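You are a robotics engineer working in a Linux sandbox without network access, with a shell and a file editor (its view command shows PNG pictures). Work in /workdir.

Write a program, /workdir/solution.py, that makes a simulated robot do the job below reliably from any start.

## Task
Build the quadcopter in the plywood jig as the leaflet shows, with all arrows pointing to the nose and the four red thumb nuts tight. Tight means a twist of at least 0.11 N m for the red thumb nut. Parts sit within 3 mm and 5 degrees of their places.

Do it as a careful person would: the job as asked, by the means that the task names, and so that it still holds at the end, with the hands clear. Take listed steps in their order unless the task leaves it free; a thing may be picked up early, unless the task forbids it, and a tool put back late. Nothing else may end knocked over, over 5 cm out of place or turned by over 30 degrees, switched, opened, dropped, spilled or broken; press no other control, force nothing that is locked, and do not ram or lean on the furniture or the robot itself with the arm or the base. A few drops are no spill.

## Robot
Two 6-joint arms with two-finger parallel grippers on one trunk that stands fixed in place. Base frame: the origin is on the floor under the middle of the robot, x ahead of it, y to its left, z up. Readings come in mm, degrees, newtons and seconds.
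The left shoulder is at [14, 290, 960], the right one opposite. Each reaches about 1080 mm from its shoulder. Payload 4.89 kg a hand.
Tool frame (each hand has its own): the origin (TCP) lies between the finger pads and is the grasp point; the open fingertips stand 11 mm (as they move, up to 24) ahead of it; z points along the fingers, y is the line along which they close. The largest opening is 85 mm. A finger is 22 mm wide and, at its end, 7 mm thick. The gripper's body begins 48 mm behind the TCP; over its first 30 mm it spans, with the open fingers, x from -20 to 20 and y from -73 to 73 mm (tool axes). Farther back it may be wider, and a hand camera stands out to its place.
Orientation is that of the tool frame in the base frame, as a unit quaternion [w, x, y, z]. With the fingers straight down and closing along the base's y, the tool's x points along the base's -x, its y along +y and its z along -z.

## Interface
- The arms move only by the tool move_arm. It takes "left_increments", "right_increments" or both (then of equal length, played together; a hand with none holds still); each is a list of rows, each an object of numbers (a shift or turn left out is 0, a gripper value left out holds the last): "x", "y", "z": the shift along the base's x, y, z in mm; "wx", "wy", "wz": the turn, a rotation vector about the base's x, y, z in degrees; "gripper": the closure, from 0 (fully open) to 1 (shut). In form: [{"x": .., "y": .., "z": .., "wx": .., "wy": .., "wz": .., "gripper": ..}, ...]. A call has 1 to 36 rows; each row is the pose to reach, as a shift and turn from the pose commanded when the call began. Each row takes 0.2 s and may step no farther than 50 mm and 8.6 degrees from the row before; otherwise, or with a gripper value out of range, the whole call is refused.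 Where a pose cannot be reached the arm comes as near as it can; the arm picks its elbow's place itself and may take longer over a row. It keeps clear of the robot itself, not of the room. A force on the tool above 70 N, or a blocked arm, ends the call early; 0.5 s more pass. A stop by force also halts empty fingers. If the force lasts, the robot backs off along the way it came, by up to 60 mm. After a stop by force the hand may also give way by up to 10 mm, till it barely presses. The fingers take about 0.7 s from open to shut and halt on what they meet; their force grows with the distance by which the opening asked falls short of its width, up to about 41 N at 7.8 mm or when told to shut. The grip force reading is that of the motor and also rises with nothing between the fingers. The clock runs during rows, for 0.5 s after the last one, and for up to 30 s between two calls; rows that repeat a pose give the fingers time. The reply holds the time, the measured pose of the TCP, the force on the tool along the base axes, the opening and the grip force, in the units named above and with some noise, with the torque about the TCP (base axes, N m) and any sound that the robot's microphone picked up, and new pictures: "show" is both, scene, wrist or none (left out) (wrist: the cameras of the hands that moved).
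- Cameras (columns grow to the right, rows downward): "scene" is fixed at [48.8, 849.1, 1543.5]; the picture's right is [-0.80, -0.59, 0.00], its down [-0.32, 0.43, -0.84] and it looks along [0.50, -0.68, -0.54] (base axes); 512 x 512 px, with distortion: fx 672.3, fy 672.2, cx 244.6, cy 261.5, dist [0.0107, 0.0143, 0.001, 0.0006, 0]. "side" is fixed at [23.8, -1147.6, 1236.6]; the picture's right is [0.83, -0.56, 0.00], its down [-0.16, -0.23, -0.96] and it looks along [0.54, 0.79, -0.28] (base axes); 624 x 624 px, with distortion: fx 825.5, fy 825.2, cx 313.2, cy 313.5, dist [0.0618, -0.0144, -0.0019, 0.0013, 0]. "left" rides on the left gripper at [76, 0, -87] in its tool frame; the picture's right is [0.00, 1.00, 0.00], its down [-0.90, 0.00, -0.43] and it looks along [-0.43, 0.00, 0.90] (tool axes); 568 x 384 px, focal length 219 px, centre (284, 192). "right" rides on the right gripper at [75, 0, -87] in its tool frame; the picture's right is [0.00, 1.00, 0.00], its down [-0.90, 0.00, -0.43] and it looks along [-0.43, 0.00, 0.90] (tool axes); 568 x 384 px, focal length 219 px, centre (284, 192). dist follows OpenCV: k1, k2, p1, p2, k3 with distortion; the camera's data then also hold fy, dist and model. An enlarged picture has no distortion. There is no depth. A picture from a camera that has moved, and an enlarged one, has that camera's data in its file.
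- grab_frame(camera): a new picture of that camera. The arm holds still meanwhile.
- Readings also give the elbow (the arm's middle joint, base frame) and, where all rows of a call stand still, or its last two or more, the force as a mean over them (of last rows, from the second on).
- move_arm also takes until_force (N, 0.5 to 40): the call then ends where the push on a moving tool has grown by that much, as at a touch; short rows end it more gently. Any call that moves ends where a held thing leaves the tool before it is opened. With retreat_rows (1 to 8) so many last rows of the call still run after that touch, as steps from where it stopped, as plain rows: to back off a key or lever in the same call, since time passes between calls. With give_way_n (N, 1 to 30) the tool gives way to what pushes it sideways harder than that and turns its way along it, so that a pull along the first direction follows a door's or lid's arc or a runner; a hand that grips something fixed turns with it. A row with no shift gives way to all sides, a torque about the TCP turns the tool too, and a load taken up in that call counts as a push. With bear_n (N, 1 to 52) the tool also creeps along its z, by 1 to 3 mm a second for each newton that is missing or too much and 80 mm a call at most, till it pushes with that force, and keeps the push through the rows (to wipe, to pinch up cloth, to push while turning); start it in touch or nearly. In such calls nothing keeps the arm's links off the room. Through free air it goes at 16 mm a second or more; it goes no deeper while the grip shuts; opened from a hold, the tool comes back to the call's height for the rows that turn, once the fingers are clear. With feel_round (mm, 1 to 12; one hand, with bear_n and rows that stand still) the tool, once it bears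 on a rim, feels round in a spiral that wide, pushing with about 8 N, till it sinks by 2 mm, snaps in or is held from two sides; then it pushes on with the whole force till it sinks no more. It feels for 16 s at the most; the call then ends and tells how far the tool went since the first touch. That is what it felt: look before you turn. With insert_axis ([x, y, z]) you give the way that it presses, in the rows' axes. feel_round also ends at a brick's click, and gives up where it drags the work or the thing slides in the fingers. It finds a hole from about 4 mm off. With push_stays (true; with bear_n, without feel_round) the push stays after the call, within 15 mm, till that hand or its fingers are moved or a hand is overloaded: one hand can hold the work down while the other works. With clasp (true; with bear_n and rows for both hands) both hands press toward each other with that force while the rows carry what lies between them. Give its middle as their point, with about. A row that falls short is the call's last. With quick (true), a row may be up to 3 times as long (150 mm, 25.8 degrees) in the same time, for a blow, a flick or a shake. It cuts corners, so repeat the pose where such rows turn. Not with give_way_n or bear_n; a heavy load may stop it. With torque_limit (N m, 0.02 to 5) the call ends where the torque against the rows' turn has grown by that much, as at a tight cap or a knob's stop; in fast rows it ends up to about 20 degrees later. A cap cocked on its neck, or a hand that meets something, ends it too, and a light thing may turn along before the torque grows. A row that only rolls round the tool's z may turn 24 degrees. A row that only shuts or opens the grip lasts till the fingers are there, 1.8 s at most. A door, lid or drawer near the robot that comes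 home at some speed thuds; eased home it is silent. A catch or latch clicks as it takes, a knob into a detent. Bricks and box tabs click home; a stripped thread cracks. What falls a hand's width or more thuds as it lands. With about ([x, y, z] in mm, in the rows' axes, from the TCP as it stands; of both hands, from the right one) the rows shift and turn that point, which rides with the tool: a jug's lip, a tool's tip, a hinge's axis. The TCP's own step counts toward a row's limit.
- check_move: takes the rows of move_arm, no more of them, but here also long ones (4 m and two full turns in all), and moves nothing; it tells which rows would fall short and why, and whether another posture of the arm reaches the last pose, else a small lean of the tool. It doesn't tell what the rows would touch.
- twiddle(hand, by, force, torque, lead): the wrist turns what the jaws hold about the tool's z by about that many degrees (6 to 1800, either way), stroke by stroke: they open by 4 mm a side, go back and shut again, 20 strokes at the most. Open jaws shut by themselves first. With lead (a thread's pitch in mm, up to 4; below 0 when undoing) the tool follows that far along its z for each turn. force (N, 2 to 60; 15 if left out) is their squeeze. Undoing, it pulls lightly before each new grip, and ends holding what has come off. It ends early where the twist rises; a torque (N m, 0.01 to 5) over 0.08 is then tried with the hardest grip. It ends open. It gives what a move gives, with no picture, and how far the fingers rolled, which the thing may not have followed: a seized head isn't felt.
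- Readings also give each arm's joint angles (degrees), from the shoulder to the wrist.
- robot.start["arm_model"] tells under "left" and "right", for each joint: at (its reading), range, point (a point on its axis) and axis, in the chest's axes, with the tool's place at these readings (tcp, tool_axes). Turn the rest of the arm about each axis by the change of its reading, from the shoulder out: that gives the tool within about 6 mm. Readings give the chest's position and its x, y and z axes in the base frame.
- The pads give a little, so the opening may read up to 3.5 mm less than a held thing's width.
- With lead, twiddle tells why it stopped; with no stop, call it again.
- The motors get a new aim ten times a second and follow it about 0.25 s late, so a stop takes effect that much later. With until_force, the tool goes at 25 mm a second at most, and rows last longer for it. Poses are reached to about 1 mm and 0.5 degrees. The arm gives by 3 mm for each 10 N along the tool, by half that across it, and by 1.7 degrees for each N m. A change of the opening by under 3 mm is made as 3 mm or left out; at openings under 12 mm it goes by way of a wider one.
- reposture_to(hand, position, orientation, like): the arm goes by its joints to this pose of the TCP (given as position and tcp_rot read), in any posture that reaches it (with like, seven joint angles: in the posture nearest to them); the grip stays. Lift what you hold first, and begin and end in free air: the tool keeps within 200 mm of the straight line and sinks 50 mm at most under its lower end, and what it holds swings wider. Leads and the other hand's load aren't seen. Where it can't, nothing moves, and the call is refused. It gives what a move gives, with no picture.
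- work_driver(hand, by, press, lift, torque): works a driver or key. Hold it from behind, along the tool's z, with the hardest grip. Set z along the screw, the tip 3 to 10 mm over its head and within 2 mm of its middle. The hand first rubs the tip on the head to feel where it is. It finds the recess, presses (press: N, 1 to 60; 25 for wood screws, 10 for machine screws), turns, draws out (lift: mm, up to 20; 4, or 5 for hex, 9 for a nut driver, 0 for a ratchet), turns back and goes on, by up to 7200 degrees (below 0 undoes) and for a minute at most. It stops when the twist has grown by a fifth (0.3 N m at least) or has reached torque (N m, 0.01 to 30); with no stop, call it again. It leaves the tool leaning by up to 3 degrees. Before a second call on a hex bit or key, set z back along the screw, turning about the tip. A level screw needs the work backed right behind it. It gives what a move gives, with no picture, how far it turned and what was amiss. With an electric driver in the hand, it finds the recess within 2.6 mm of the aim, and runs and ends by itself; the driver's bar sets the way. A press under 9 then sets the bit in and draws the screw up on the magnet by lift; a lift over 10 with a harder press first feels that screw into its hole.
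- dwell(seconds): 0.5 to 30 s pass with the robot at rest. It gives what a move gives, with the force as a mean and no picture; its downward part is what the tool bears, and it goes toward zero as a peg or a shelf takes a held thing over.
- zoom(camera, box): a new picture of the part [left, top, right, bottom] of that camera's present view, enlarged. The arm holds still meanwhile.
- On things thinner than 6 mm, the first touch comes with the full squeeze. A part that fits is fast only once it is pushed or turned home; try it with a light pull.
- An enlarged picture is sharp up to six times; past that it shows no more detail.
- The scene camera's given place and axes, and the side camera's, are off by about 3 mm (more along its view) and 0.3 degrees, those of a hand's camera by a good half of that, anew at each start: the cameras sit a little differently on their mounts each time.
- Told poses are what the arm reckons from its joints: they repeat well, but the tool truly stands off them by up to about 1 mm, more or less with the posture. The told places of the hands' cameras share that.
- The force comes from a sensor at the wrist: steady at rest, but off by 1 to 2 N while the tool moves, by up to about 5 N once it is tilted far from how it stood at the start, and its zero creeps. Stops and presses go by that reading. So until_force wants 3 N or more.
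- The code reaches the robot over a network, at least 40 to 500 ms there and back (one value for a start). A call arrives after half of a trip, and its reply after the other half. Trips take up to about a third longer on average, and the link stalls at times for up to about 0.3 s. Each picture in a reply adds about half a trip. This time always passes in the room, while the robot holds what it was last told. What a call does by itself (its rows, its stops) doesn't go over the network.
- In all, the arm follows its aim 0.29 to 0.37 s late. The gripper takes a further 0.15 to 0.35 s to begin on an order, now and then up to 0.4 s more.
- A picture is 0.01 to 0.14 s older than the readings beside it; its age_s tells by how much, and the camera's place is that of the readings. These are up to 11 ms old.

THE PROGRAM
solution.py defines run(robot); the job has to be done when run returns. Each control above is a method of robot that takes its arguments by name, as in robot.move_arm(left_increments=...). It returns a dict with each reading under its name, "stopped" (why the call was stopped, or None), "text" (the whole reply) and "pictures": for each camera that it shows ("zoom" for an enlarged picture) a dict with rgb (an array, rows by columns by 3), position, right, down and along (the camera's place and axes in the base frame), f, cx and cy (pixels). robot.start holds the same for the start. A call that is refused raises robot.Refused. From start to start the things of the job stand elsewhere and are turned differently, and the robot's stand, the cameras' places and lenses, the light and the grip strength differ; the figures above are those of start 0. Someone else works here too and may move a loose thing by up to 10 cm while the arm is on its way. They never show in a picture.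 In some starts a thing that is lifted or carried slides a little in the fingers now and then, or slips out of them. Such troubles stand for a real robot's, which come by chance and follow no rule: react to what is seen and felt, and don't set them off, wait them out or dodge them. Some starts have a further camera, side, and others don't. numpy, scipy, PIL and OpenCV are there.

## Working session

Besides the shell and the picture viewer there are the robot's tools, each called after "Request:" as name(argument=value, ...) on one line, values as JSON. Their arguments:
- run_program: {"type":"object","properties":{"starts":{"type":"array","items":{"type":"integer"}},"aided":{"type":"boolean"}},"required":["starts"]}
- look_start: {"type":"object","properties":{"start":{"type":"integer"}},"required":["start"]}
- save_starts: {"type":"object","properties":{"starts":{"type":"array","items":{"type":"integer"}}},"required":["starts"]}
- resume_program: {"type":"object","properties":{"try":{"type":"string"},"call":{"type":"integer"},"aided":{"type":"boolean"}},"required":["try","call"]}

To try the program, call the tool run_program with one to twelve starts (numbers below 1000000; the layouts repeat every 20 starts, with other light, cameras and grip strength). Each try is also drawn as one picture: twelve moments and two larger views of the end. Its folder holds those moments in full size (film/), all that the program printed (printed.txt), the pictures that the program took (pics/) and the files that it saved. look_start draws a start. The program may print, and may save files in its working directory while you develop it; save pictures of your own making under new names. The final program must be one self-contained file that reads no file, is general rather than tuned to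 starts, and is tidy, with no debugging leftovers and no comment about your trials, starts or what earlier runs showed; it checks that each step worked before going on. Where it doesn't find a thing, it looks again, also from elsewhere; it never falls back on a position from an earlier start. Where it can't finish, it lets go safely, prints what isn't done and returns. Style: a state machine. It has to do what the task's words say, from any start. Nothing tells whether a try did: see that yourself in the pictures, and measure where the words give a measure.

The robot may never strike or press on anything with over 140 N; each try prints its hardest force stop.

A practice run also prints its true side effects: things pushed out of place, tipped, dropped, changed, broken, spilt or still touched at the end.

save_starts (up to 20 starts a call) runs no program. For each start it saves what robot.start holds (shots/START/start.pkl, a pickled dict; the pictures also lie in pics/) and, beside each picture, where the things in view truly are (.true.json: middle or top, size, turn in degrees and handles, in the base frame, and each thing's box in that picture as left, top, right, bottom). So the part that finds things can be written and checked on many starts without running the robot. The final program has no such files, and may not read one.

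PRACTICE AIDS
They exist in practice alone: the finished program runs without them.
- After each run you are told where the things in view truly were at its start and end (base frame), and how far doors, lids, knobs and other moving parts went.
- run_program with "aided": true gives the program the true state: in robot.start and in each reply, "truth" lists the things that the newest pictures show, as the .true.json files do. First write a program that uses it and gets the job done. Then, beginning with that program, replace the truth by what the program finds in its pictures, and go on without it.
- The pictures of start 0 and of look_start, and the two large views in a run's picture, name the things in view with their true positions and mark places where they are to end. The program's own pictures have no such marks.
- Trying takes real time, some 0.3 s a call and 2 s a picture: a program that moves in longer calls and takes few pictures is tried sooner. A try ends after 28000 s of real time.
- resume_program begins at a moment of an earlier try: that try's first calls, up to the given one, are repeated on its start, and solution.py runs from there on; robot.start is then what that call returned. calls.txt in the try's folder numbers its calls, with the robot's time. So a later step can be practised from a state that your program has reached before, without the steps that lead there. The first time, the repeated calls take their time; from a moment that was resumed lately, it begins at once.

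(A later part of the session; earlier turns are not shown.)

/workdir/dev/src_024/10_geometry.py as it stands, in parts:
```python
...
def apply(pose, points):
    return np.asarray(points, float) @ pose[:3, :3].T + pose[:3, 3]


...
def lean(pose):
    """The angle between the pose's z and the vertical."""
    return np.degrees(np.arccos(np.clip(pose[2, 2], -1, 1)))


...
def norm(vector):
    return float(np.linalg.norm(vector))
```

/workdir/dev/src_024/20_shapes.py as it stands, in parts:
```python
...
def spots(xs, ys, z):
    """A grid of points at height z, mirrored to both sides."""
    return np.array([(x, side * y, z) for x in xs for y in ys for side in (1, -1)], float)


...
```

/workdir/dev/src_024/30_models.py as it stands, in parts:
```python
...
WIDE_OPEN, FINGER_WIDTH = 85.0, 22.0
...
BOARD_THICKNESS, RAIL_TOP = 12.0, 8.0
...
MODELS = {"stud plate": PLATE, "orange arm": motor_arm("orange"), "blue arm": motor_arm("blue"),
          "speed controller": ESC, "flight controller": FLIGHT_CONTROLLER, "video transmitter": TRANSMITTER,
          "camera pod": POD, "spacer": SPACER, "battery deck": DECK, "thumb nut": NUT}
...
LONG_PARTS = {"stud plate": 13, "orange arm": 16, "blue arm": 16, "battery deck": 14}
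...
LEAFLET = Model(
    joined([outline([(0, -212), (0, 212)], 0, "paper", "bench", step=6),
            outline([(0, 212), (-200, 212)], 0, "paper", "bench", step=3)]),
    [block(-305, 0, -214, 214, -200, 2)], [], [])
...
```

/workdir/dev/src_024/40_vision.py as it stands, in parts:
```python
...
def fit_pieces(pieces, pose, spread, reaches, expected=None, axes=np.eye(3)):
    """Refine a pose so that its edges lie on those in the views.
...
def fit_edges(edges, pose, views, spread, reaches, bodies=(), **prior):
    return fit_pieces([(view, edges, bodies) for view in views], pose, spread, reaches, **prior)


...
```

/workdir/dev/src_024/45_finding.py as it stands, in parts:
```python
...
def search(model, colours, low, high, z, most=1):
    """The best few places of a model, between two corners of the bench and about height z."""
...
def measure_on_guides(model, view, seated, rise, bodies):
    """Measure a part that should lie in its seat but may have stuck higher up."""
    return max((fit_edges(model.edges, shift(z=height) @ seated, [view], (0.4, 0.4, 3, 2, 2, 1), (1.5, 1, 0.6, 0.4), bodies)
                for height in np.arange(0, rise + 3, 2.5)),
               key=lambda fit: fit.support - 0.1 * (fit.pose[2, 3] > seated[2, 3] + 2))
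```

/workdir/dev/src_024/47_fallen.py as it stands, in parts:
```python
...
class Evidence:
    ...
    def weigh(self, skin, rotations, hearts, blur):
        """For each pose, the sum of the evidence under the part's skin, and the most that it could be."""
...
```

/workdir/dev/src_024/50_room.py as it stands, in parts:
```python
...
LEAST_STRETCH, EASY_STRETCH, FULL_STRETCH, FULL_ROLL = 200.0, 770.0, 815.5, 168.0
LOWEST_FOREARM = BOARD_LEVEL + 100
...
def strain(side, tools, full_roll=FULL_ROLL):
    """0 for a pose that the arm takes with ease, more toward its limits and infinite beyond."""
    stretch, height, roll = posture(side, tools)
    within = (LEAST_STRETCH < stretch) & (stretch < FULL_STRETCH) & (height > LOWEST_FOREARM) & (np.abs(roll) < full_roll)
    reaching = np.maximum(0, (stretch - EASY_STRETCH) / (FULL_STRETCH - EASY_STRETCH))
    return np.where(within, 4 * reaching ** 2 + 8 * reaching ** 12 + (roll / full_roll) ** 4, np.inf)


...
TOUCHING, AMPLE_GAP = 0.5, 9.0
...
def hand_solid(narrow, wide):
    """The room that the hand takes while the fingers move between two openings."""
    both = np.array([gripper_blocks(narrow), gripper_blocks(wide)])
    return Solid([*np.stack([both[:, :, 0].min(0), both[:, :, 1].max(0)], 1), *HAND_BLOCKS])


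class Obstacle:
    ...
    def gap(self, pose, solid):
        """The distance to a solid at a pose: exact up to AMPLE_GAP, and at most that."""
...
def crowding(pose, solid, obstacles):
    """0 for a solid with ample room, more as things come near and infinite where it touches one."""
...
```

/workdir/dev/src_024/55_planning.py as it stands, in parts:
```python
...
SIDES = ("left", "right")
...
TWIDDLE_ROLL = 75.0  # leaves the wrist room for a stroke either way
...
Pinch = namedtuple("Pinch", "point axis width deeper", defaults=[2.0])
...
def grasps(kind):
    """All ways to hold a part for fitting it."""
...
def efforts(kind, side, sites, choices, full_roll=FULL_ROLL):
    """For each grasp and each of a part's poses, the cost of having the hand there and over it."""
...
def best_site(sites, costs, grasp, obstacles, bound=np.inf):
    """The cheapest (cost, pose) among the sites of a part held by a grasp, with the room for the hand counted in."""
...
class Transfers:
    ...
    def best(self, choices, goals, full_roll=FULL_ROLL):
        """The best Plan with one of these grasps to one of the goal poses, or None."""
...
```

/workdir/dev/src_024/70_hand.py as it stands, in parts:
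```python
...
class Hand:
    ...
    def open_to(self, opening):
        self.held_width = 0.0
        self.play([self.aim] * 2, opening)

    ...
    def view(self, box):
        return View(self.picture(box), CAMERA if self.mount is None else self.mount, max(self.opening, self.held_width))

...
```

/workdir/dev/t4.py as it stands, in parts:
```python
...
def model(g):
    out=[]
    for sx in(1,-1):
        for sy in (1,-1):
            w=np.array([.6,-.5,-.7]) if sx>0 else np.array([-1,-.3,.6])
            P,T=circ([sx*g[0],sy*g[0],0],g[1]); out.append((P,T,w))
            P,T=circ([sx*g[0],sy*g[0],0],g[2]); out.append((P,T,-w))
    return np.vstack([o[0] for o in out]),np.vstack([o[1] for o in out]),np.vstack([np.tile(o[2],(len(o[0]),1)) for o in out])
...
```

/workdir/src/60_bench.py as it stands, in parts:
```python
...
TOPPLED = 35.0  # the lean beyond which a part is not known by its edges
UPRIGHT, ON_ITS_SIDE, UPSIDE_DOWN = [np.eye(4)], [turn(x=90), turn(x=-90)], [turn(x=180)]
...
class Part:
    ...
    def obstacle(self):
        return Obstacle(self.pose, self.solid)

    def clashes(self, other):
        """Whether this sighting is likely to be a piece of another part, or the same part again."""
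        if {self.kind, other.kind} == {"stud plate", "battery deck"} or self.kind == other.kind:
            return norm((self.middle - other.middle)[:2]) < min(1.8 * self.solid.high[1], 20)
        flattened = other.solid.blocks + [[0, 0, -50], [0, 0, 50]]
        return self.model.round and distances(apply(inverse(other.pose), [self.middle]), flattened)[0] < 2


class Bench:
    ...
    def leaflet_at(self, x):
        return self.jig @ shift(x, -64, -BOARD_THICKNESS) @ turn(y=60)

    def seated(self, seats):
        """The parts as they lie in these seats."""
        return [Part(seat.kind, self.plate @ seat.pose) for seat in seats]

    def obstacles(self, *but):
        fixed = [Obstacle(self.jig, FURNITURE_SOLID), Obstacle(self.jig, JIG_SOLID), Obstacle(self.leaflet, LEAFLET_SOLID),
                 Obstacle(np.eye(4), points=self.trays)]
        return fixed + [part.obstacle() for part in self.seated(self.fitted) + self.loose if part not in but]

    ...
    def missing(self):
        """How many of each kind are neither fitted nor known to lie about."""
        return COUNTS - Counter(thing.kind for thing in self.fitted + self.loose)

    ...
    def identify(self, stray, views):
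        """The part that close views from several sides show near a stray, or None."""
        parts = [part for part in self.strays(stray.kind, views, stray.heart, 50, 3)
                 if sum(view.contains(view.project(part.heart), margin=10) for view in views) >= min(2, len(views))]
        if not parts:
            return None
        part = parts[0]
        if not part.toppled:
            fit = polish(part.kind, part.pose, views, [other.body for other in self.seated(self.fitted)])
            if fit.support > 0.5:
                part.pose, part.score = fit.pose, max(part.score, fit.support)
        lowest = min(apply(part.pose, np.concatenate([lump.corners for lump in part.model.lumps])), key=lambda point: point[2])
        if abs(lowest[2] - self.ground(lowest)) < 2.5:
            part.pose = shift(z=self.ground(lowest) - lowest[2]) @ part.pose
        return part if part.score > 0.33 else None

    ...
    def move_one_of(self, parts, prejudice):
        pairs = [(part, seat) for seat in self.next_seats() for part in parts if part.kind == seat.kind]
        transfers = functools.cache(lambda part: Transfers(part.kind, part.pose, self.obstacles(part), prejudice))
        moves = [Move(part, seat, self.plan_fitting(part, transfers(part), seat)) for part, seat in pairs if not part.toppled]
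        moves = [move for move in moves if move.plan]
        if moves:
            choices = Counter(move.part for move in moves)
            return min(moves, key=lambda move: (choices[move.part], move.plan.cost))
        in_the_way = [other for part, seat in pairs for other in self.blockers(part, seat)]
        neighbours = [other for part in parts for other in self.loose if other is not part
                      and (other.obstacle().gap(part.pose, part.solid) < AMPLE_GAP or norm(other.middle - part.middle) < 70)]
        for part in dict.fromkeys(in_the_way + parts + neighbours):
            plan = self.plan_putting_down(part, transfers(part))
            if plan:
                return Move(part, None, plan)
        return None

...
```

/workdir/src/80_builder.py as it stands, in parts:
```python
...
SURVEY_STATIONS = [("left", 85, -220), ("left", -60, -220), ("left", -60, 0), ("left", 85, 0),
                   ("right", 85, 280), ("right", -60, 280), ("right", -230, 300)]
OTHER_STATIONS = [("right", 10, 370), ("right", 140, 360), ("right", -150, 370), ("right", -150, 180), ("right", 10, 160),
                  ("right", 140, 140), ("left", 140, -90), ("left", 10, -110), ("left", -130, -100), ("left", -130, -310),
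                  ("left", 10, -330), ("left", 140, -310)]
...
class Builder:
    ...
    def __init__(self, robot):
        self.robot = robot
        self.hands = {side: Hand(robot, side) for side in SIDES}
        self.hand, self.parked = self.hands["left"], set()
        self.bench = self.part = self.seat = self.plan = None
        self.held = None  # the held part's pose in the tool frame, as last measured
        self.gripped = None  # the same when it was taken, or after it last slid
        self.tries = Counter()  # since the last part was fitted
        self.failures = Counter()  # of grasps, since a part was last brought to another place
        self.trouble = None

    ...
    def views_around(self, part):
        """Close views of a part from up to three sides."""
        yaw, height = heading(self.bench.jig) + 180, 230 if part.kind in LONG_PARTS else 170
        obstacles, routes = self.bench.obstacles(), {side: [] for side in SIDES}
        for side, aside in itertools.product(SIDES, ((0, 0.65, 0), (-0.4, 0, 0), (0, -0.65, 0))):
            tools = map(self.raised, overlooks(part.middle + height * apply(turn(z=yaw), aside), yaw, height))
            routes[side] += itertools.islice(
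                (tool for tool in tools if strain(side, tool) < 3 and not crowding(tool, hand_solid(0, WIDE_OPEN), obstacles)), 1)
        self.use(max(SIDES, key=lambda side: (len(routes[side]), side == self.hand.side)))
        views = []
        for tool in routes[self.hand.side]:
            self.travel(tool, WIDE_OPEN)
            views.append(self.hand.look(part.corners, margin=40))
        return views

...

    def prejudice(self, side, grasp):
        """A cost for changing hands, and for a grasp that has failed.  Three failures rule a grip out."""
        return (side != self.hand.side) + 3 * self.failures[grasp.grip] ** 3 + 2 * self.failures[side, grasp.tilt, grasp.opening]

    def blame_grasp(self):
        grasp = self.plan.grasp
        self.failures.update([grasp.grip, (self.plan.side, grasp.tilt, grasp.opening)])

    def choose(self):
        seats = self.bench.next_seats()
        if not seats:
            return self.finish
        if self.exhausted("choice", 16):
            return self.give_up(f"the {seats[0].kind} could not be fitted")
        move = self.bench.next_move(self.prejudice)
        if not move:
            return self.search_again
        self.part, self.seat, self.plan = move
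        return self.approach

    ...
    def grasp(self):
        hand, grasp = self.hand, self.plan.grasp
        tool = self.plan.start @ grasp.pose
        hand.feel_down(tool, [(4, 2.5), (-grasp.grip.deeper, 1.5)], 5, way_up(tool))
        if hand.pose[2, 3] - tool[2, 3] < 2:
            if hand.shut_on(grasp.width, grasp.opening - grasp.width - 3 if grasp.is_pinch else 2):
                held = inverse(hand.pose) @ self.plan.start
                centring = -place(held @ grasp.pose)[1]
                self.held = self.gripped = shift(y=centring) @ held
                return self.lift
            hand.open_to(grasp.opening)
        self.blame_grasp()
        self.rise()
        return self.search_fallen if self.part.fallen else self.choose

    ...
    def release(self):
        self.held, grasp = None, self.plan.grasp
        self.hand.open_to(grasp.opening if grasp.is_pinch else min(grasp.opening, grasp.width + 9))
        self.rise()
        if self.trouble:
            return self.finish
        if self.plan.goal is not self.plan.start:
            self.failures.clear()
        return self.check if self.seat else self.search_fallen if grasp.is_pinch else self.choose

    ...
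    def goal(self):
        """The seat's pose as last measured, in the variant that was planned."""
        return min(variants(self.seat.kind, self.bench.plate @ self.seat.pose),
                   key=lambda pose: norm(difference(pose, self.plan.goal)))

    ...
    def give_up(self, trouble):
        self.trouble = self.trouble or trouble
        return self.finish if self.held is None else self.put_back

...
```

```bash
cd /workdir; python - <<'P'
def sub(f,a,b):
    s=open(f).read(); assert s.count(a)==1,(f,a,s.count(a)); open(f,'w').write(s.replace(a,b))
f='src/80_builder.py'
s=open(f).read(); a=s.index("    def prejudice("); b=s.index("    def choose(")
open(f,'w').write(s[:a]+'''    def prejudice(self, side, grasp):
        """A cost for changing hands, and for a grasp that has failed."""
        return (side != self.hand.side) + self.blame[grasp.grip] + self.blame[side, grasp.tilt, grasp.opening]

    def blame_grasp(self, growth=1):
        grasp = self.plan.grasp
        self.blame[grasp.grip] = 3 + growth * self.blame[grasp.grip]
        self.blame[self.plan.side, grasp.tilt, grasp.opening] += 2

'''+s[b:])
sub(f,"self.failures = Counter()  # of grasps, since a part was last brought to another place","self.blame = Counter()  # on grasps, since a part was last brought to another place")
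sub(f,"self.failures.clear()","self.blame.clear()")
sub(f,'''            hand.open_to(grasp.opening)
        self.blame_grasp()
''','''            hand.open_to(grasp.opening)
        self.blame_grasp(growth=4)
''')
P
sed -n 1,160p src/30_models.py; awk 'length>130 {print FILENAME": "FNR": "length}' src/*.py
```

```text
# ---------------------------------------------------------------- the gripper

WIDE_OPEN, FINGER_WIDTH = 85.0, 22.0
FINGERS_DOWN = turn(y=180)
# The camera, the box opposite it and the wrist, in the tool frame.
HAND_BLOCKS = [block(38, 98, -14, 14, -125, -80), block(-57, -38, -23, 23, -140, -77), block(-62, 62, -62, 62, -305, -185)]


def fingertip_lead(opening):
    """How far the fingertips stand ahead of the TCP."""
    return np.sqrt(57.5 ** 2 - (opening / 2 - 5.5) ** 2) - 33.1


def gripper_blocks(opening, margin=0.0):
    """The palm, the fingers and their linkage in the tool frame."""
    tip, inner = fingertip_lead(opening), opening / 2
    blocks = [block(-38, 38, -38, 38, -190, -75), block(-20, 20, -20, 20, -75, -48)]
    for x, near, far, z0, z1 in ((11, inner, inner + 7.5, tip - 38, tip),
                                 (9, inner + 6, inner + 14, tip - 38, tip - 17),
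                                 (13.5, inner + 1, inner + 27, tip - 55, tip - 36),
                                 (20, min(inner, 14), max(inner + 31, 62), -90, tip - 46)):
        blocks += [block(-x, x, near, far, z0, z1), block(-x, x, -far, -near, z0, z1)]
    return np.array(blocks, float) + np.array([[-margin], [margin]])


def open_gripper_edges():
    """Straight edges of the open pads and of the palm, as the hand's camera sees them."""
    dark_on_left = [((-10.39, -42.44, -24.77), (-11.11, -42.79, 4.53)), ((-6.18, -42.82, 11.96), (5.15, -42.68, 11.63)),
                    ((9.53, -43.66, 10.26), (9.10, -50.05, 10.92)), ((11.14, -44.10, 5.29), (11.15, -44.10, -24.85)),
                    ((10.91, -49.39, -24.60), (11.15, -49.21, 5.19)), ((10.77, -7.81, -48.20), (10.85, -14.85, -48.25)),
                    ((10.65, -0.53, -50.09), (10.66, -6.84, -48.41)), ((10.36, -15.38, -48.60), (10.05, -15.46, -50.10))]
    lines = np.array(dark_on_left)
    lines = np.concatenate([lines, lines[:, ::-1] * [1, -1, 1]])
    starts, legs = lines[:, :1], lines[:, 1:] - lines[:, :1]
    points = (starts + legs * np.linspace(0.04, 0.96, 12)[:, None]).reshape(-1, 3)
    return Edges(points, np.repeat(unit(legs[:, 0]), 12, axis=0), np.zeros(len(points)),
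                 np.tile(unit([-1, -1, -1]), (len(points), 1)), np.tile(ALWAYS, (len(points), 1)))


# ---------------------------------------------------------------- the jig and the parts

# edges: for measuring.  blocks: the room it takes.  looks: (colour, points) pairs for finding
# it upright, where "-colour" means any other colour.  lumps: for finding it in any attitude,
# the most telling one first.
Model = namedtuple("Model", "edges blocks looks lumps round", defaults=[False])

STUDS, POSTS, RINGS = corners(32, 32), corners(15.25, 15.25), corners(106.07, 106.07)
STUD_TOP, POST_TOP, PIN_TOP = 49.0, 32.5, 17.5
POD_X, TRANSMITTER_X = 63.0, -61.0
BOARD_THICKNESS, RAIL_TOP = 12.0, 8.0
PLATE_THICKNESS, BEAM_THICKNESS, DECK_THICKNESS = 2.5, 6.0, 2.0
ESC_HEIGHT, SPACER_HEIGHT, NUT_HEIGHT = 11.0, 30.0, 12.0

NEST = [block(-78, 78, -17, 17, 0, RAIL_TOP), block(78.3, 85.3, -14, 14, 0, 14), block(-85.3, -78.3, -14, 14, 0, 14),
        block(58, 73, 18.3, 25.3, 0, 14), block(58, 73, -25.3, -18.3, 0, 14),
        block(-73, -58, 23.3, 30.3, 0, 14), block(-73, -58, -30.3, -23.3, 0, 14)]
JIG = Model(
    joined([outline(arc(x, y, 20.85), 0, "orange" if x > 0 else "blue", "wood", step=3) for x, y in RINGS]
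           + [outline(arc(x, y, 17.97), 0, "wood", "orange" if x > 0 else "blue", step=3) for x, y in RINGS]
           + [outline(arrow(90, 106.5, 121, 4, 11.6), 0, "black", "wood")]),
    [block(-128, 128, -128, 128, -BOARD_THICKNESS, 0), *NEST],
    [("white", spots(range(-72, 73, 12), (0, 12), RAIL_TOP)), ("wood", spots(range(-45, 46, 15), (28, 40), 0)),
     ("wood", spots((-120, -95, 95), (25, 45), 0)), ("black", spots((96, 103, 109, 112), (1.5,), 0)),
     ("-wood", spots((-140, 140), (0, 40, 80), -BOARD_THICKNESS))],
    [slab("steel", *np.transpose(bounds).ravel()) for bounds in NEST])


def eared_edges(left_nose, z):
    """The outline that the stud plate and the deck share, but for the nose."""
    ears = [flanks([(x + 7.9, 26)] + arc(x, 32, 7.9, 0, 180) + [(x - 7.9, 26)], z, "black", "ground", z) for x in (32, -32)]
    sides = [flanks(path, z, "black", "ground", z) for path in (
        [(77.9, 0)] + left_nose, [(21, 22.9), (-21, 22.9)], [(-43, 22.9)] + arc(-73.9, 18.9, 4, 90, 180) + [(-77.9, 0)])]
    return ears + sides


def eared_blocks(z):
    return [block(-78, 78, -23, 23, 0, z), block(24, 40, -40, 40, 0.1, z - 0.1), block(-40, -24, -40, 40, 0.1, z - 0.1)]


def eared_lumps(z):
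    return [slab("black", *np.transpose(bounds).ravel()) for bounds in eared_blocks(z)]


BESIDE_EARS = np.r_[spots((-70, -50, -12, 0, 12, 50, 70), (29,), 1), spots((-84, 84), (0, 12), 1)]

PLATE = Model(
    joined(eared_edges(arc(73.9, 13.9, 4, 0, 90) + [(52, 17.9), (46, 22.9), (43, 22.9)], PLATE_THICKNESS)
           + [outline(arrow(32.9, 39.4, 47.5, 2.3, 6), PLATE_THICKNESS, "white", "black", step=1)]),
    eared_blocks(PLATE_THICKNESS) + [column(x, y, 2, 0, STUD_TOP) for x, y in STUDS]
    + [column(x, y, 1.5, 0, POST_TOP) for x, y in POSTS]
    + [column(x, y, 1.5, 0, PIN_TOP) for x, y in ((POD_X, 13), (POD_X, -13), (TRANSMITTER_X, 10), (TRANSMITTER_X, -10))],
    [("black", spots((-72, -50, -30, -5, 5, 25, 56, 72), (3, 13), 2)), ("black", spots((-32, 32), (26, 36), 2)),
     ("white", spots((36, 40, 42), (0.5,), 2.5)), ("-black", BESIDE_EARS)],
    eared_lumps(PLATE_THICKNESS) + [slab("steel", 33, 45, -3.5, 3.5, 0.5, 2.7)]
    + [rod("steel", (x, y, 2), (x, y, STUD_TOP), 2) for x, y in STUDS])

DECK = Model(
    joined(eared_edges(arc(73.9, 18.9, 4, 0, 90) + [(43, 22.9)], DECK_THICKNESS)
           + [hole(x, y, 2.3, DECK_THICKNESS, "black", "ground", DECK_THICKNESS) for x, y in STUDS]
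           + [outline(rectangle(-54.8, 54.8, -17.8, 17.8), 4.6, "grey", "black", step=3)]),
    eared_blocks(DECK_THICKNESS) + [block(-55, 55, -18, 18, 0, 5)],
    [("black", spots((-73, -61, 61, 73), (4, 16), 2)), ("black", spots((-32, 32), (25, 37), 2)),
     ("grey", spots(range(-48, 49, 16), (3, 13), 5)), ("-black", BESIDE_EARS)],
    [slab("steel", -54.8, 54.8, -17.8, 17.8, 1, 4.6)] + eared_lumps(DECK_THICKNESS))


def motor_arm(colour):
    """An arm's origin is where the middle of the quadcopter will be."""
    top = BEAM_THICKNESS - 0.2
    sides = [flanks(path, top, "black", "ground", top) for path in (
        [(102, 6.55), (90.5, 6.8)], [(72, 7.1), (50, 7.5), (18, 7.3)], [(14.55, 4.5), (14.55, 0)])]
    holes = [hole(21.57, 0, 1.85, top, "black", "ground", top), hole(45.25, 0, 2.2, top, "black", "ground", top)]
    bands = [outline(rectangle(x, x + 15.5, -7.2, 7.2), 7.6, colour, "black", slants=WALL_HIDDEN) for x in (73.45, 103.45)]
    plug = outline(rectangle(57.2, 65.1, -4.6, 4.6), 8.15, "yellow", "black", step=1, slants=WALL_HIDDEN)
    return Model(
        joined(sides + holes + bands + [plug, outline(arc(150, 0, 16), 25.5, colour, "grey", step=4, slants=WALL_HIDDEN)]),
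        [block(14.5, 135, -7.5, 7.5, 0, top), block(57, 119, -7.2, 7.2, 0, 8), *drum(150, 0, 16.5, -10.5, 26),
         column(150, 0, 3, 26, 40)],
        [(colour, spots((77, 85, 107, 115), (3.5,), 7.5)), (colour, ring_spots(150, 14, 25.5)),
         ("black", spots((19, 29, 37, 52), (3.5,), top)), ("yellow", spots((61,), (1,), 8.2)),
         ("-black", np.r_[spots((20, 40, 60, 96), (14,), top), spots((7,), (2,), top)])],
        [rod(colour, (150, 0, 9.5), (150, 0, 25.7), 16), rod(colour, (150, 0, 0), (150, 0, -10.5), 12.5, 7.5),
         rod("black", (150, 0, 0), (150, 0, 9.5), 16.5, 15), slab("black", 14.5, 136, -7.2, 7.2, 0, top),
         slab("yellow", 57.2, 65.1, -4.6, 4.6, 5, 8.2), rod("steel", (150, 0, 25), (150, 0, 39), 2.5)]
        + [slab(colour, x, x + 15.5, -7.4, 7.4, -0.5, 7.6) for x in (73.45, 103.45)])


ESC = Model(
    joined([outline(arrow(-9, -0.9, 9, 2.7, 7.5), 9.5, "black", "gold", step=1)]
           + [outline(arc(x, y, 3.35), 10.4, "blue", "gold", 0.8, step=1) for x, y in POSTS]
           + [hole(x, y, 1.8, 10.4, "blue", "black") for x, y in POSTS]),
    [block(-21, 21, -21, 21, 0, 10.5), block(-31, -21, -10, 10, 0, 10)],
    [("gold", np.r_[spots((-9, 0, 9), (11, 18), 10), spots((13, 18), (3, 8), 10)]),
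     ("black", spots((-7, -3, 1, 4), (0.5,), 10)), ("-gold", spots((-15.25, 15.25), (15.25,), 10)),
     ("black", spots((-26,), (2, 6), 8)), ("-gold", np.r_[spots((-12, 12), (29,), 5), spots((29,), (4, 14), 5)])],
    [slab("yellow", -21, 21, -21, 21, 0, 9.4), slab("black", -9, 5, -3.5, 3.5, 9, 9.6), rod("black", (-26, -10, 5), (-26, 10, 5), 5)]
    + [rod("blue", (x, y, 9), (x, y, 10.4), 3.3) for x, y in POSTS])

FLIGHT_CONTROLLER = Model(
    joined([outline(arrow(-4.6, 1.45, 8.7, 2.1, 5.2), 7.5, "white", "black", step=1)]
           + [hole(x, y, 1.8, 8.3, "blue", "black") for x, y in POSTS]
           + [outline(rectangle(-11.3, 11.3, y, y + 4.5), 8.15, "white", "purple", 3.7) for y in (15, -19.5)]),
    [block(-19.5, 19.5, -19.5, 19.5, 0, 8.5)],
    [("purple", np.r_[spots((13,), (1, 7), 4.5), spots((-10, -17), (8.5,), 4.5), spots((-9, 9), (12.5,), 4.5)]),
     ("white", spots((-8, 0, 8), (17.2,), 8)), ("white", spots((-2, 1, 3), (0.3,), 7.5)),
     ("-purple", spots((-15,), (1, 2), 7.5)), ("-purple", np.r_[spots((-12, 12), (26,), 4), spots((-26, 26), (8,), 4)])],
    [slab("purple", -19.5, 19.5, -19.5, 19.5, 2.8, 4.5), slab("black", -6.5, 10.5, -7, 7, 4, 7.3),
     slab("steel", -4.6, 7, -2.5, 2.5, 7, 7.5), slab("steel", -19.7, -13.5, -4, 4, 4, 7.5), slab("black", -12, 12, -12, 12, 1, 3)]
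    + [slab("steel", *bounds) for a in (15, -19.6) for bounds in ((-11.3, 11.3, a, a + 4.6, 4, 8.2), (a, a + 4.6, -11.3, 11.3, 0, 3))]
    + [rod("blue", (x, y, 0), (x, y, 8.3), 3.3) for x, y in POSTS])

POD = Model(
    joined([flanks([(10, 8.95), (-10, 8.95)], 24.6, "black", "yellow"),
            flanks([(11, 10)] + rounded(11, 17.5, 3.5)[:14] + [(-11, 10)], 24.4, "yellow", "ground", 24.4)]
           + [hole(0, y, 1.9, 24.5, "yellow", "black") for y in (13, -13)]),
    [block(-11, 11, -17.5, 17.5, 0, 24.5), block(11, 22, -7, 7, 8, 23)],
    [("yellow", spots((-7, -4, 4, 7), (11.5, 15), 24.5)), ("-yellow", spots((-8, 0, 8), (2, 6), 24.5)),
     ("black", spots((15, 18), (1, 3), 20)), ("-black", np.r_[spots((-17,), (2,), 20), spots((-17,), (2,), 0)])],
    [slab("yellow", -11, 11, -17.5, 17.5, 0, 24.4), slab("black", -11.2, 11.2, -9, 9, 4.5, 24.6), rod("black", (9, 0, 13), (19, 0, 17.5), 6.5)])

src/30_models.py: 136: 133
src/30_models.py: 149: 134
src/30_models.py: 159: 144
src/30_models.py: 164: 131
src/30_models.py: 171: 136
src/47_fallen.py: 80: 142
src/47_fallen.py: 116: 132
src/47_fallen.py: 136: 132
src/55_planning.py: 132: 134
src/60_bench.py: 152: 131
src/60_bench.py: 230: 136
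src/80_builder.py: 194: 131
src/80_builder.py: 211: 135
src/80_builder.py: 440: 132
```

```bash
cd /workdir; awk 'length>120' src/*.py | wc -l; awk 'length>125 {print FILENAME": "FNR": "$0}' src/*.py
```

```text
56
src/30_models.py: 136:     [slab("yellow", -21, 21, -21, 21, 0, 9.4), slab("black", -9, 5, -3.5, 3.5, 9, 9.6), rod("black", (-26, -10, 5), (-26, 10, 5), 5)]
src/30_models.py: 148:      slab("steel", -4.6, 7, -2.5, 2.5, 7, 7.5), slab("steel", -19.7, -13.5, -4, 4, 4, 7.5), slab("black", -12, 12, -12, 12, 1, 3)]
src/30_models.py: 149:     + [slab("steel", *bounds) for a in (15, -19.6) for bounds in ((-11.3, 11.3, a, a + 4.6, 4, 8.2), (a, a + 4.6, -11.3, 11.3, 0, 3))]
src/30_models.py: 159:     [slab("yellow", -11, 11, -17.5, 17.5, 0, 24.4), slab("black", -11.2, 11.2, -9, 9, 4.5, 24.6), rod("black", (9, 0, 13), (19, 0, 17.5), 6.5)])
src/30_models.py: 164:            + [outline([(x + 0.5 * way, -14 * way), (x + 0.5 * way, 14 * way)], 13.2, "green", "black", step=3, slants=WALL_IN_VIEW)
src/30_models.py: 171:     [slab("green", -14, 14, -16, 16, 0, 12), rod("black", (-16, 0, 8), (-36, 0, 20), 1.7), rod("black", (-36, 0, 20), (-46, 0, 26), 6)])
src/30_models.py: 180:     [rod("steel", (0, 0, 0), (0, 0, SPACER_HEIGHT), 6), rod("pit", (0, 0, -0.1), (0, 0, SPACER_HEIGHT + 0.1), 2.2)], round=True)
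src/45_finding.py: 23:     """For each pixel of a view, how well it shows each named colour (0 to 1), and whether it is free of fingers and bodies."""
src/47_fallen.py: 10: ROUND_CLIMB = ((3, 2, 8, 300, 200), (1.2, 3, 6, 200, 400), (0.6, 3, 8, 50, 800), (0.4, 4, 16, 10, 2000), (0.3, 5, 30, 2, 2000))
src/47_fallen.py: 57:         layers = [(2 + self.layer.get(lump.colour, -1), apply(pose, lump.corners)) for pose, lumps in known for lump in lumps]
src/47_fallen.py: 80:         x, y, z = np.float32((view.camera[:3, :3].T @ rotations) @ skin.points.T + (offsets @ view.camera[:3, :3])[:, :, None]).swapaxes(0, 1)
src/47_fallen.py: 116:     total, bound = np.sum([each.weigh(skin, pose[None, :3, :3], apply(pose, [skin.heart]), 0.3) for each in evidence], axis=0)[:, 0]
src/47_fallen.py: 136:             rotations = np.repeat(rotations, children, 0) @ Rotation.from_rotvec(steps[..., 3:].reshape(-1, 3) / levers).as_matrix()
src/55_planning.py: 35: ARM_PINCHES = [Pinch((150, 0, 20), "x", 32)] + [Pinch((x, 0, 3.5), *way) for x in (81, 111) for way in (("y", 14.2), ("z", 8))]
src/55_planning.py: 105:     lifted[..., 2, 3] += [BOARD_LEVEL + CARRY_HEIGHT + 7 - apply(site, part_solid(kind).corners)[:, 2].min() for site in sites]
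src/55_planning.py: 132:         self.pick = functools.cache(lambda side, choices, k: best_site(starts, self.efforts(side, choices)[k], choices[k], obstacles))
src/60_bench.py: 134:         leaflet = max((fit_edges(LEAFLET.edges, self.leaflet_at(x), views, (15, 15, 0.1, 0.01, 0.01, 3), (16, 10, 6, 3, 2, 1),
src/60_bench.py: 152:             for score, pose in search(MODELS[kind], colours, seen.min(0), seen.max(0), self.level + LONG_PARTS.get(kind, 0), most):
src/60_bench.py: 191:         lowest = min(apply(part.pose, np.concatenate([lump.corners for lump in part.model.lumps])), key=lambda point: point[2])
src/60_bench.py: 207:         moves = [Move(part, seat, self.plan_fitting(part, transfers(part), seat)) for part, seat in pairs if not part.toppled]
src/60_bench.py: 230:             return transfers.best(tuple(grasp for grasp in grasps(part.kind) if not grasp.tilt), [self.plate @ seat.pose], TWIDDLE_ROLL)
src/80_builder.py: 194:         bench.loose = [part for part in bench.loose if part.kind != lost.kind or part.score > WELL_SEEN and not part.clashes(lost)]
src/80_builder.py: 211:         for station in sorted([here, *SURVEY_STATIONS, *OTHER_STATIONS], key=lambda station: norm(np.subtract(station[1:], here[1:]))):
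src/80_builder.py: 223:                 (tool for tool in tools if strain(side, tool) < 3 and not crowding(tool, hand_solid(0, WIDE_OPEN), obstacles)), 1)
src/80_builder.py: 440:         fit = measure_on_guides(part.model, view, self.goal(), self.seat.rise, [other.body for other in bench.seated(bench.fitted)])
```

```bash
cd /workdir; python -m black --version 2>&1 | tail -1; awk 'length>120 && length<=125 {print substr(FILENAME,5,2)":"FNR": "$0}' src/*.py
```

```text
python3.13: No module named black
30:6: HAND_BLOCKS = [block(38, 98, -14, 14, -125, -80), block(-57, -38, -23, 23, -140, -77), block(-62, 62, -62, 62, -305, -185)]
30:31:                     ((10.65, -0.53, -50.09), (10.66, -6.84, -48.41)), ((10.36, -15.38, -48.60), (10.05, -15.46, -50.10))]
30:70:     ears = [flanks([(x + 7.9, 26)] + arc(x, 32, 7.9, 0, 180) + [(x - 7.9, 26)], z, "black", "ground", z) for x in (32, -32)]
30:72:         [(77.9, 0)] + left_nose, [(21, 22.9), (-21, 22.9)], [(-43, 22.9)] + arc(-73.9, 18.9, 4, 90, 180) + [(-77.9, 0)])]
30:91:     + [column(x, y, 1.5, 0, PIN_TOP) for x, y in ((POD_X, 13), (POD_X, -13), (TRANSMITTER_X, 10), (TRANSMITTER_X, -10))],
30:113:     bands = [outline(rectangle(x, x + 15.5, -7.2, 7.2), 7.6, colour, "black", slants=WALL_HIDDEN) for x in (73.45, 103.45)]
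30:116:         joined(sides + holes + bands + [plug, outline(arc(150, 0, 16), 25.5, colour, "grey", step=4, slants=WALL_HIDDEN)]),
30:146:      ("-purple", spots((-15,), (1, 2), 7.5)), ("-purple", np.r_[spots((-12, 12), (26,), 4), spots((-26, 26), (8,), 4)])],
30:166:            + [outline([(12.5 * way, -14 * way), (12.5 * way, 14 * way)], 13.2, "green", "ground black", slants=(-1, -0.62))
45:129:         fine, fine_pose_at, _ = match_looks(model, colours, centre - 1.5 * coarse, centre + 1.6 * coarse, z, coarse / 2.5)
45:176:     fit = max((fit_from(*guess, (1.5, 0.15, 4, 0.2, 6, 0.3)) for guess in guesses), key=lambda fit: fit.support * fit.count)
45:186:     return max((fit_edges(model.edges, shift(z=height) @ seated, [view], (0.4, 0.4, 3, 2, 2, 1), (1.5, 1, 0.6, 0.4), bodies)
47:60:         self.con = np.array([shades.free * (1 - shades[name]) * np.float32(np.where(labels, 0.4, 1)) for name in self.layer])
47:130:         levers = np.sqrt((skin.points ** 2).sum(1).mean() - (skin.points ** 2).mean(0)) + 15 * stride * MODELS[kind].round
47:160:             fit = fit_edges(edges, guess @ variant, views, (2, 2, 2, freedom, freedom, 4), (3, 2, 1.5, 1, 0.6, 0.4), bodies)
50:39:     within = (LEAST_STRETCH < stretch) & (stretch < FULL_STRETCH) & (height > LOWEST_FOREARM) & (np.abs(roll) < full_roll)
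55:47: PAD_POINTS = [(0, 9), (0, 4), (4, 6), (-4, 6), (7.3, 3.6), (-7.3, 3.6), (9, 2), (-9, 2)]  # across the pad, back from its tip
55:72:             lowest_corner = np.array([6 * np.clip(tilt / 30, -1, 1), 0, -FINGER_WIDTH / 2 * abs(np.sin(np.radians(tilt)))])
60:6: SPOTS = sorted((spot for spot in itertools.product(range(-15, 176, 30), range(-330, 391, 30)) if norm(spot) > 80), key=norm)
60:93:         fixed = [Obstacle(self.jig, FURNITURE_SOLID), Obstacle(self.jig, JIG_SOLID), Obstacle(self.leaflet, LEAFLET_SOLID),
60:126:             fit = max(fit, fit_pieces(pieces, self.plate, (8, 8, 1.5, 0.05, 0.05, 3), (12, 8, 6, 4, 2.5, 1.5, 1, 0.6, 0.4)),
60:177:         strays = [Part(kind, pose, score) for score, pose in sorted(matches, key=lambda match: -match.score) if score > 0.25]
60:178:         return [stray for stray in strays if all(norm(stray.heart - part.heart) > 9 for part in known if part.kind == kind)]
60:214:                       and (other.obstacle().gap(part.pose, part.solid) < AMPLE_GAP or norm(other.middle - part.middle) < 70)]
60:275:         for least_lean, stage, following in ((TOPPLED, ON_ITS_SIDE, UPRIGHT), (180 - TOPPLED, UPSIDE_DOWN, ON_ITS_SIDE)):
80:9: OTHER_STATIONS = [("right", 10, 370), ("right", 140, 360), ("right", -150, 370), ("right", -150, 180), ("right", 10, 160),
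80:10:                   ("right", 140, 140), ("left", 140, -90), ("left", 10, -110), ("left", -130, -100), ("left", -130, -310),
80:181:             return self.give_up(f"the {kind} was not found" if self.bench.missing()[kind] else f"the {kind} cannot be taken")
80:192:         """Look for the part in any attitude.  A faint sighting has to be just where it was, or the best one near there."""
80:259:         aside = [shift(*up * UP - way * unit(above[:3, 0] * [1, 1, 0])) @ above for up in (0, 60) for way in (60, 30, 0)]
80:378:         points = apply(self.bench.plate, spots((-80, 80), (60,), 0) if self.bench.fitted else spots((-125, 125), (125,), -8))
```

```bash
cd /workdir; python - <<'P'
def sub(f,a,b):
    s=open(f).read(); assert s.count(a)==1,(f,a,s.count(a)); open(f,'w').write(s.replace(a,b))
sub('src/45_finding.py','"""For each pixel of a view, how well it shows each named colour (0 to 1), and whether it is free of fingers and bodies."""','"""How well each pixel of a view shows each named colour (0 to 1), and whether it is free of fingers and bodies."""')
sub('src/80_builder.py','"""Look for the part in any attitude.  A faint sighting has to be just where it was, or the best one near there."""','"""Look for the part in any attitude.  A faint sighting has to be just where it was, or the best one near by."""')
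sub('src/55_planning.py','PAD_POINTS = [(0, 9), (0, 4), (4, 6), (-4, 6), (7.3, 3.6), (-7.3, 3.6), (9, 2), (-9, 2)]  # across the pad, back from its tip','# Where on the pad a pinch may lie: across it, and back from its tip.\nPAD_POINTS = [(0, 9), (0, 4), (4, 6), (-4, 6), (7.3, 3.6), (-7.3, 3.6), (9, 2), (-9, 2)]')
sub('src/47_fallen.py','''        x, y, z = np.float32((view.camera[:3, :3].T @ rotations) @ skin.points.T + (offsets @ view.camera[:3, :3])[:, :, None]).swapaxes(0, 1)
''','''        axes = view.camera[:3, :3]
        x, y, z = np.float32(axes.T @ rotations @ skin.points.T + (offsets @ axes)[:, :, None]).swapaxes(0, 1)
''')
sub('src/47_fallen.py','''    total, bound = np.sum([each.weigh(skin, pose[None, :3, :3], apply(pose, [skin.heart]), 0.3) for each in evidence], axis=0)[:, 0]
''','''    rotations, hearts = pose[None, :3, :3], apply(pose, [skin.heart])
    total, bound = np.sum([each.weigh(skin, rotations, hearts, 0.3) for each in evidence], axis=0)[:, 0]
''')
sub('src/47_fallen.py','''            rotations = np.repeat(rotations, children, 0) @ Rotation.from_rotvec(steps[..., 3:].reshape(-1, 3) / levers).as_matrix()
''','''            turns = Rotation.from_rotvec(steps[..., 3:].reshape(-1, 3) / levers).as_matrix()
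            rotations = np.repeat(rotations, children, 0) @ turns
''')
sub('src/47_fallen.py','''        levers = np.sqrt((skin.points ** 2).sum(1).mean() - (skin.points ** 2).mean(0)) + 15 * stride * MODELS[kind].round
''','''        squares = (skin.points ** 2).mean(0)
        levers = np.sqrt(squares.sum() - squares) + 15 * stride * MODELS[kind].round
''')
sub('src/50_room.py','''    within = (LEAST_STRETCH < stretch) & (stretch < FULL_STRETCH) & (height > LOWEST_FOREARM) & (np.abs(roll) < full_roll)
''','''    within = (LEAST_STRETCH < stretch) & (stretch < FULL_STRETCH) & (height > LOWEST_FOREARM) & (abs(roll) < full_roll)
''')
sub('src/55_planning.py','''ARM_PINCHES = [Pinch((150, 0, 20), "x", 32)] + [Pinch((x, 0, 3.5), *way) for x in (81, 111) for way in (("y", 14.2), ("z", 8))]
''','''ARM_PINCHES = [Pinch((150, 0, 20), "x", 32),
               *(Pinch((x, 0, 3.5), *way) for x in (81, 111) for way in (("y", 14.2), ("z", 8)))]
''')
sub('src/55_planning.py','''            lowest_corner = np.array([6 * np.clip(tilt / 30, -1, 1), 0, -FINGER_WIDTH / 2 * abs(np.sin(np.radians(tilt)))])
''','''            dip = FINGER_WIDTH / 2 * abs(np.sin(np.radians(tilt)))
            lowest_corner = np.array([6 * np.clip(tilt / 30, -1, 1), 0, -dip])
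''')
sub('src/55_planning.py','''        self.pick = functools.cache(lambda side, choices, k: best_site(starts, self.efforts(side, choices)[k], choices[k], obstacles))
''','''        self.pick = functools.cache(
            lambda side, choices, k: best_site(starts, self.efforts(side, choices)[k], choices[k], obstacles))
''')
sub('src/60_bench.py','''SPOTS = sorted((spot for spot in itertools.product(range(-15, 176, 30), range(-330, 391, 30)) if norm(spot) > 80), key=norm)
''','''SPOTS = sorted(((x, y) for x in range(-15, 176, 30) for y in range(-330, 391, 30) if np.hypot(x, y) > 80), key=norm)
''')
sub('src/60_bench.py','''            fit = max(fit, fit_pieces(pieces, self.plate, (8, 8, 1.5, 0.05, 0.05, 3), (12, 8, 6, 4, 2.5, 1.5, 1, 0.6, 0.4)),
                      key=lambda fit: fit.support)
''','''            wider = fit_pieces(pieces, self.plate, (8, 8, 1.5, 0.05, 0.05, 3), (12, 8, 6, 4, 2.5, 1.5, 1, 0.6, 0.4))
            fit = max(fit, wider, key=lambda fit: fit.support)
''')
sub('src/60_bench.py','''        leaflet = max((fit_edges(LEAFLET.edges, self.leaflet_at(x), views, (15, 15, 0.1, 0.01, 0.01, 3), (16, 10, 6, 3, 2, 1),
                                 axes=self.jig[:3, :3]) for x in (-155, -172)), key=lambda fit: fit.support)
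''','''        fits = [fit_edges(LEAFLET.edges, self.leaflet_at(x), views, (15, 15, 0.1, 0.01, 0.01, 3), (16, 10, 6, 3, 2, 1),
                          axes=self.jig[:3, :3]) for x in (-155, -172)]
        leaflet = max(fits, key=lambda fit: fit.support)
''')
sub('src/60_bench.py','''            for score, pose in search(MODELS[kind], colours, seen.min(0), seen.max(0), self.level + LONG_PARTS.get(kind, 0), most):
''','''            height = self.level + LONG_PARTS.get(kind, 0)
            for score, pose in search(MODELS[kind], colours, seen.min(0), seen.max(0), height, most):
''')
sub('src/60_bench.py','''        lowest = min(apply(part.pose, np.concatenate([lump.corners for lump in part.model.lumps])), key=lambda point: point[2])
''','''        points = apply(part.pose, np.concatenate([lump.corners for lump in part.model.lumps]))
        lowest = points[np.argmin(points[:, 2])]
''')
sub('src/60_bench.py','''            return transfers.best(tuple(grasp for grasp in grasps(part.kind) if not grasp.tilt), [self.plate @ seat.pose], TWIDDLE_ROLL)
''','''            square = tuple(grasp for grasp in grasps(part.kind) if not grasp.tilt)
            return transfers.best(square, [self.plate @ seat.pose], TWIDDLE_ROLL)
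''')
sub('src/60_bench.py','''        neighbours = [other for part in parts for other in self.loose if other is not part
                      and (other.obstacle().gap(part.pose, part.solid) < AMPLE_GAP or norm(other.middle - part.middle) < 70)]
''','''        neighbours = [other for part in parts for other in self.loose if other is not part and part.is_near(other)]
''')
sub('src/60_bench.py','''    def clashes(self, other):''','''    def is_near(self, other):
        return other.obstacle().gap(self.pose, self.solid) < AMPLE_GAP or norm(other.middle - self.middle) < 70

    def clashes(self, other):''')
sub('src/60_bench.py','''        for least_lean, stage, following in ((TOPPLED, ON_ITS_SIDE, UPRIGHT), (180 - TOPPLED, UPSIDE_DOWN, ON_ITS_SIDE)):
            if not plan and lean(part.pose) > least_lean:''','''        for least, stage, following in ((TOPPLED, ON_ITS_SIDE, UPRIGHT), (180 - TOPPLED, UPSIDE_DOWN, ON_ITS_SIDE)):
            if not plan and lean(part.pose) > least:''')
sub('src/80_builder.py','''OTHER_STATIONS = [("right", 10, 370), ("right", 140, 360), ("right", -150, 370), ("right", -150, 180), ("right", 10, 160),
                  ("right", 140, 140), ("left", 140, -90), ("left", 10, -110), ("left", -130, -100), ("left", -130, -310),
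                  ("left", 10, -330), ("left", 140, -310)]''','''OTHER_STATIONS = [("right", 10, 370), ("right", 140, 360), ("right", -150, 370), ("right", -150, 180),
                  ("right", 10, 160), ("right", 140, 140), ("left", 140, -90), ("left", 10, -110),
                  ("left", -130, -100), ("left", -130, -310), ("left", 10, -330), ("left", 140, -310)]''')
sub('src/80_builder.py','''            return self.give_up(f"the {kind} was not found" if self.bench.missing()[kind] else f"the {kind} cannot be taken")''','''            return self.give_up(f"the {kind} " + ("was not found" if self.bench.missing()[kind] else "cannot be taken"))''')
sub('src/80_builder.py','''        for station in sorted([here, *SURVEY_STATIONS, *OTHER_STATIONS], key=lambda station: norm(np.subtract(station[1:], here[1:]))):
''','''        stations = [here, *SURVEY_STATIONS, *OTHER_STATIONS]
        for station in sorted(stations, key=lambda station: norm(np.subtract(station[1:], here[1:]))):
''')
sub('src/80_builder.py','''            routes[side] += itertools.islice(
                (tool for tool in tools if strain(side, tool) < 3 and not crowding(tool, hand_solid(0, WIDE_OPEN), obstacles)), 1)
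''','''            clear = (tool for tool in tools if strain(side, tool) < 3 and not crowding(tool, solid, obstacles))
            routes[side] += itertools.islice(clear, 1)
''')
sub('src/80_builder.py','''        obstacles, routes = self.bench.obstacles(), {side: [] for side in SIDES}''','''        obstacles, solid, routes = self.bench.obstacles(), hand_solid(0, WIDE_OPEN), {side: [] for side in SIDES}''')
sub('src/80_builder.py','''        points = apply(self.bench.plate, spots((-80, 80), (60,), 0) if self.bench.fitted else spots((-125, 125), (125,), -8))
''','''        extent = spots((-80, 80), (60,), 0) if self.bench.fitted else spots((-125, 125), (125,), -RAIL_TOP)
        points = apply(self.bench.plate, extent)
''')
sub('src/80_builder.py','''        fit = measure_on_guides(part.model, view, self.goal(), self.seat.rise, [other.body for other in bench.seated(bench.fitted)])
''','''        fit = measure_on_guides(part.model, view, self.goal(), self.seat.rise, bench.fitted_bodies())
''')
sub('src/60_bench.py','''views, [other.body for other in self.seated(self.fitted)])''','''views, self.fitted_bodies())''')
sub('src/60_bench.py','''    def obstacles(self, *but):''','''    def fitted_bodies(self):
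        return [part.body for part in self.seated(self.fitted)]

    def obstacles(self, *but):''')
P
cat > dev/rewrap.py <<'P'
import ast,glob,io,tokenize
for f in sorted(glob.glob('/workdir/src/*.py')):
    s=open(f).read(); before=ast.dump(ast.parse(s)); skip=set()
    while True:
        lines=s.split('\n'); long=[i for i,l in enumerate(lines) if len(l)>120 and l not in skip]
        if not long: break
        i=long[0]; stack=[]; cands=[]; prev=None
        for t in tokenize.generate_tokens(io.StringIO(s).readline):
            if t.start[0]==i+1 and stack and prev and prev.end[0]==i+1 and t.type not in (tokenize.NL,tokenize.NEWLINE,tokenize.COMMENT):
                rank=0 if t.string in('for','if') else 1 if prev.string==',' else 2 if t.string in('+','and','or','else') else None
                col=stack[-1]
                if rank is not None and t.start[1]<=121 and col+len(lines[i])-t.start[1]<=120: cands.append((len(stack),rank,t.start[1] if t.string=='for' else -t.start[1],t.start[1],col))
            if t.type==tokenize.OP and t.string in '([{':
                rest=lines[t.start[0]-1][t.end[1]:].strip()
                stack.append(t.end[1] if rest else len(lines[t.start[0]])-len(lines[t.start[0]].lstrip()))
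            if t.type==tokenize.OP and t.string in ')]}': stack.pop()
            prev=t
        if not cands: print('MANUAL',f,i+1); skip.add(lines[i]); continue
        *_,at,col=min(cands); l=lines[i]; lines[i:i+1]=[l[:at].rstrip(),' '*col+l[at:]]; print('\n'.join(lines[i:i+2])); s='\n'.join(lines)
    assert ast.dump(ast.parse(s))==before; open(f,'w').write(s)
P
python dev/rewrap.py
```

```text
HAND_BLOCKS = [block(38, 98, -14, 14, -125, -80), block(-57, -38, -23, 23, -140, -77),
               block(-62, 62, -62, 62, -305, -185)]
                    ((10.65, -0.53, -50.09), (10.66, -6.84, -48.41)),
                    ((10.36, -15.38, -48.60), (10.05, -15.46, -50.10))]
    ears = [flanks([(x + 7.9, 26)] + arc(x, 32, 7.9, 0, 180) + [(x - 7.9, 26)], z, "black", "ground", z)
            for x in (32, -32)]
        [(77.9, 0)] + left_nose, [(21, 22.9), (-21, 22.9)],
        [(-43, 22.9)] + arc(-73.9, 18.9, 4, 90, 180) + [(-77.9, 0)])]
    + [column(x, y, 1.5, 0, PIN_TOP)
       for x, y in ((POD_X, 13), (POD_X, -13), (TRANSMITTER_X, 10), (TRANSMITTER_X, -10))],
    bands = [outline(rectangle(x, x + 15.5, -7.2, 7.2), 7.6, colour, "black", slants=WALL_HIDDEN)
             for x in (73.45, 103.45)]
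        joined(sides + holes + bands
               + [plug, outline(arc(150, 0, 16), 25.5, colour, "grey", step=4, slants=WALL_HIDDEN)]),
    [slab("yellow", -21, 21, -21, 21, 0, 9.4), slab("black", -9, 5, -3.5, 3.5, 9, 9.6),
     rod("black", (-26, -10, 5), (-26, 10, 5), 5)]
     ("-purple", spots((-15,), (1, 2), 7.5)),
     ("-purple", np.r_[spots((-12, 12), (26,), 4), spots((-26, 26), (8,), 4)])],
     slab("steel", -4.6, 7, -2.5, 2.5, 7, 7.5), slab("steel", -19.7, -13.5, -4, 4, 4, 7.5),
     slab("black", -12, 12, -12, 12, 1, 3)]
    + [slab("steel", *bounds)
       for a in (15, -19.6) for bounds in ((-11.3, 11.3, a, a + 4.6, 4, 8.2), (a, a + 4.6, -11.3, 11.3, 0, 3))]
    [slab("yellow", -11, 11, -17.5, 17.5, 0, 24.4), slab("black", -11.2, 11.2, -9, 9, 4.5, 24.6),
     rod("black", (9, 0, 13), (19, 0, 17.5), 6.5)])
           + [outline([(x + 0.5 * way, -14 * way), (x + 0.5 * way, 14 * way)], 13.2, "green", "black", step=3,
                      slants=WALL_IN_VIEW)
           + [outline([(12.5 * way, -14 * way), (12.5 * way, 14 * way)], 13.2, "green", "ground black",
                      slants=(-1, -0.62))
    [slab("green", -14, 14, -16, 16, 0, 12), rod("black", (-16, 0, 8), (-36, 0, 20), 1.7),
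     rod("black", (-36, 0, 20), (-46, 0, 26), 6)])
    [rod("steel", (0, 0, 0), (0, 0, SPACER_HEIGHT), 6), rod("pit", (0, 0, -0.1), (0, 0, SPACER_HEIGHT + 0.1), 2.2)],
    round=True)
        fine, fine_pose_at, _ = match_looks(model, colours, centre - 1.5 * coarse, centre + 1.6 * coarse, z,
                                            coarse / 2.5)
    fit = max((fit_from(*guess, (1.5, 0.15, 4, 0.2, 6, 0.3)) for guess in guesses),
              key=lambda fit: fit.support * fit.count)
    return max((fit_edges(model.edges, shift(z=height) @ seated, [view], (0.4, 0.4, 3, 2, 2, 1), (1.5, 1, 0.6, 0.4),
                          bodies)
ROUND_CLIMB = ((3, 2, 8, 300, 200), (1.2, 3, 6, 200, 400), (0.6, 3, 8, 50, 800), (0.4, 4, 16, 10, 2000),
               (0.3, 5, 30, 2, 2000))
        layers = [(2 + self.layer.get(lump.colour, -1), apply(pose, lump.corners))
                  for pose, lumps in known for lump in lumps]
        self.con = np.array([shades.free * (1 - shades[name]) * np.float32(np.where(labels, 0.4, 1))
                             for name in self.layer])
            fit = fit_edges(edges, guess @ variant, views, (2, 2, 2, freedom, freedom, 4), (3, 2, 1.5, 1, 0.6, 0.4),
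                            bodies)
    lifted[..., 2, 3] += [BOARD_LEVEL + CARRY_HEIGHT + 7 - apply(site, part_solid(kind).corners)[:, 2].min()
                          for site in sites]
        fixed = [Obstacle(self.jig, FURNITURE_SOLID), Obstacle(self.jig, JIG_SOLID),
                 Obstacle(self.leaflet, LEAFLET_SOLID),
        strays = [Part(kind, pose, score) for score, pose in sorted(matches, key=lambda match: -match.score)
                  if score > 0.25]
        return [stray for stray in strays
                if all(norm(stray.heart - part.heart) > 9 for part in known if part.kind == kind)]
        moves = [Move(part, seat, self.plan_fitting(part, transfers(part), seat)) for part, seat in pairs
                 if not part.toppled]
        bench.loose = [part for part in bench.loose
                       if part.kind != lost.kind or part.score > WELL_SEEN and not part.clashes(lost)]
        aside = [shift(*up * UP - way * unit(above[:3, 0] * [1, 1, 0])) @ above
                 for up in (0, 60) for way in (60, 30, 0)]
```

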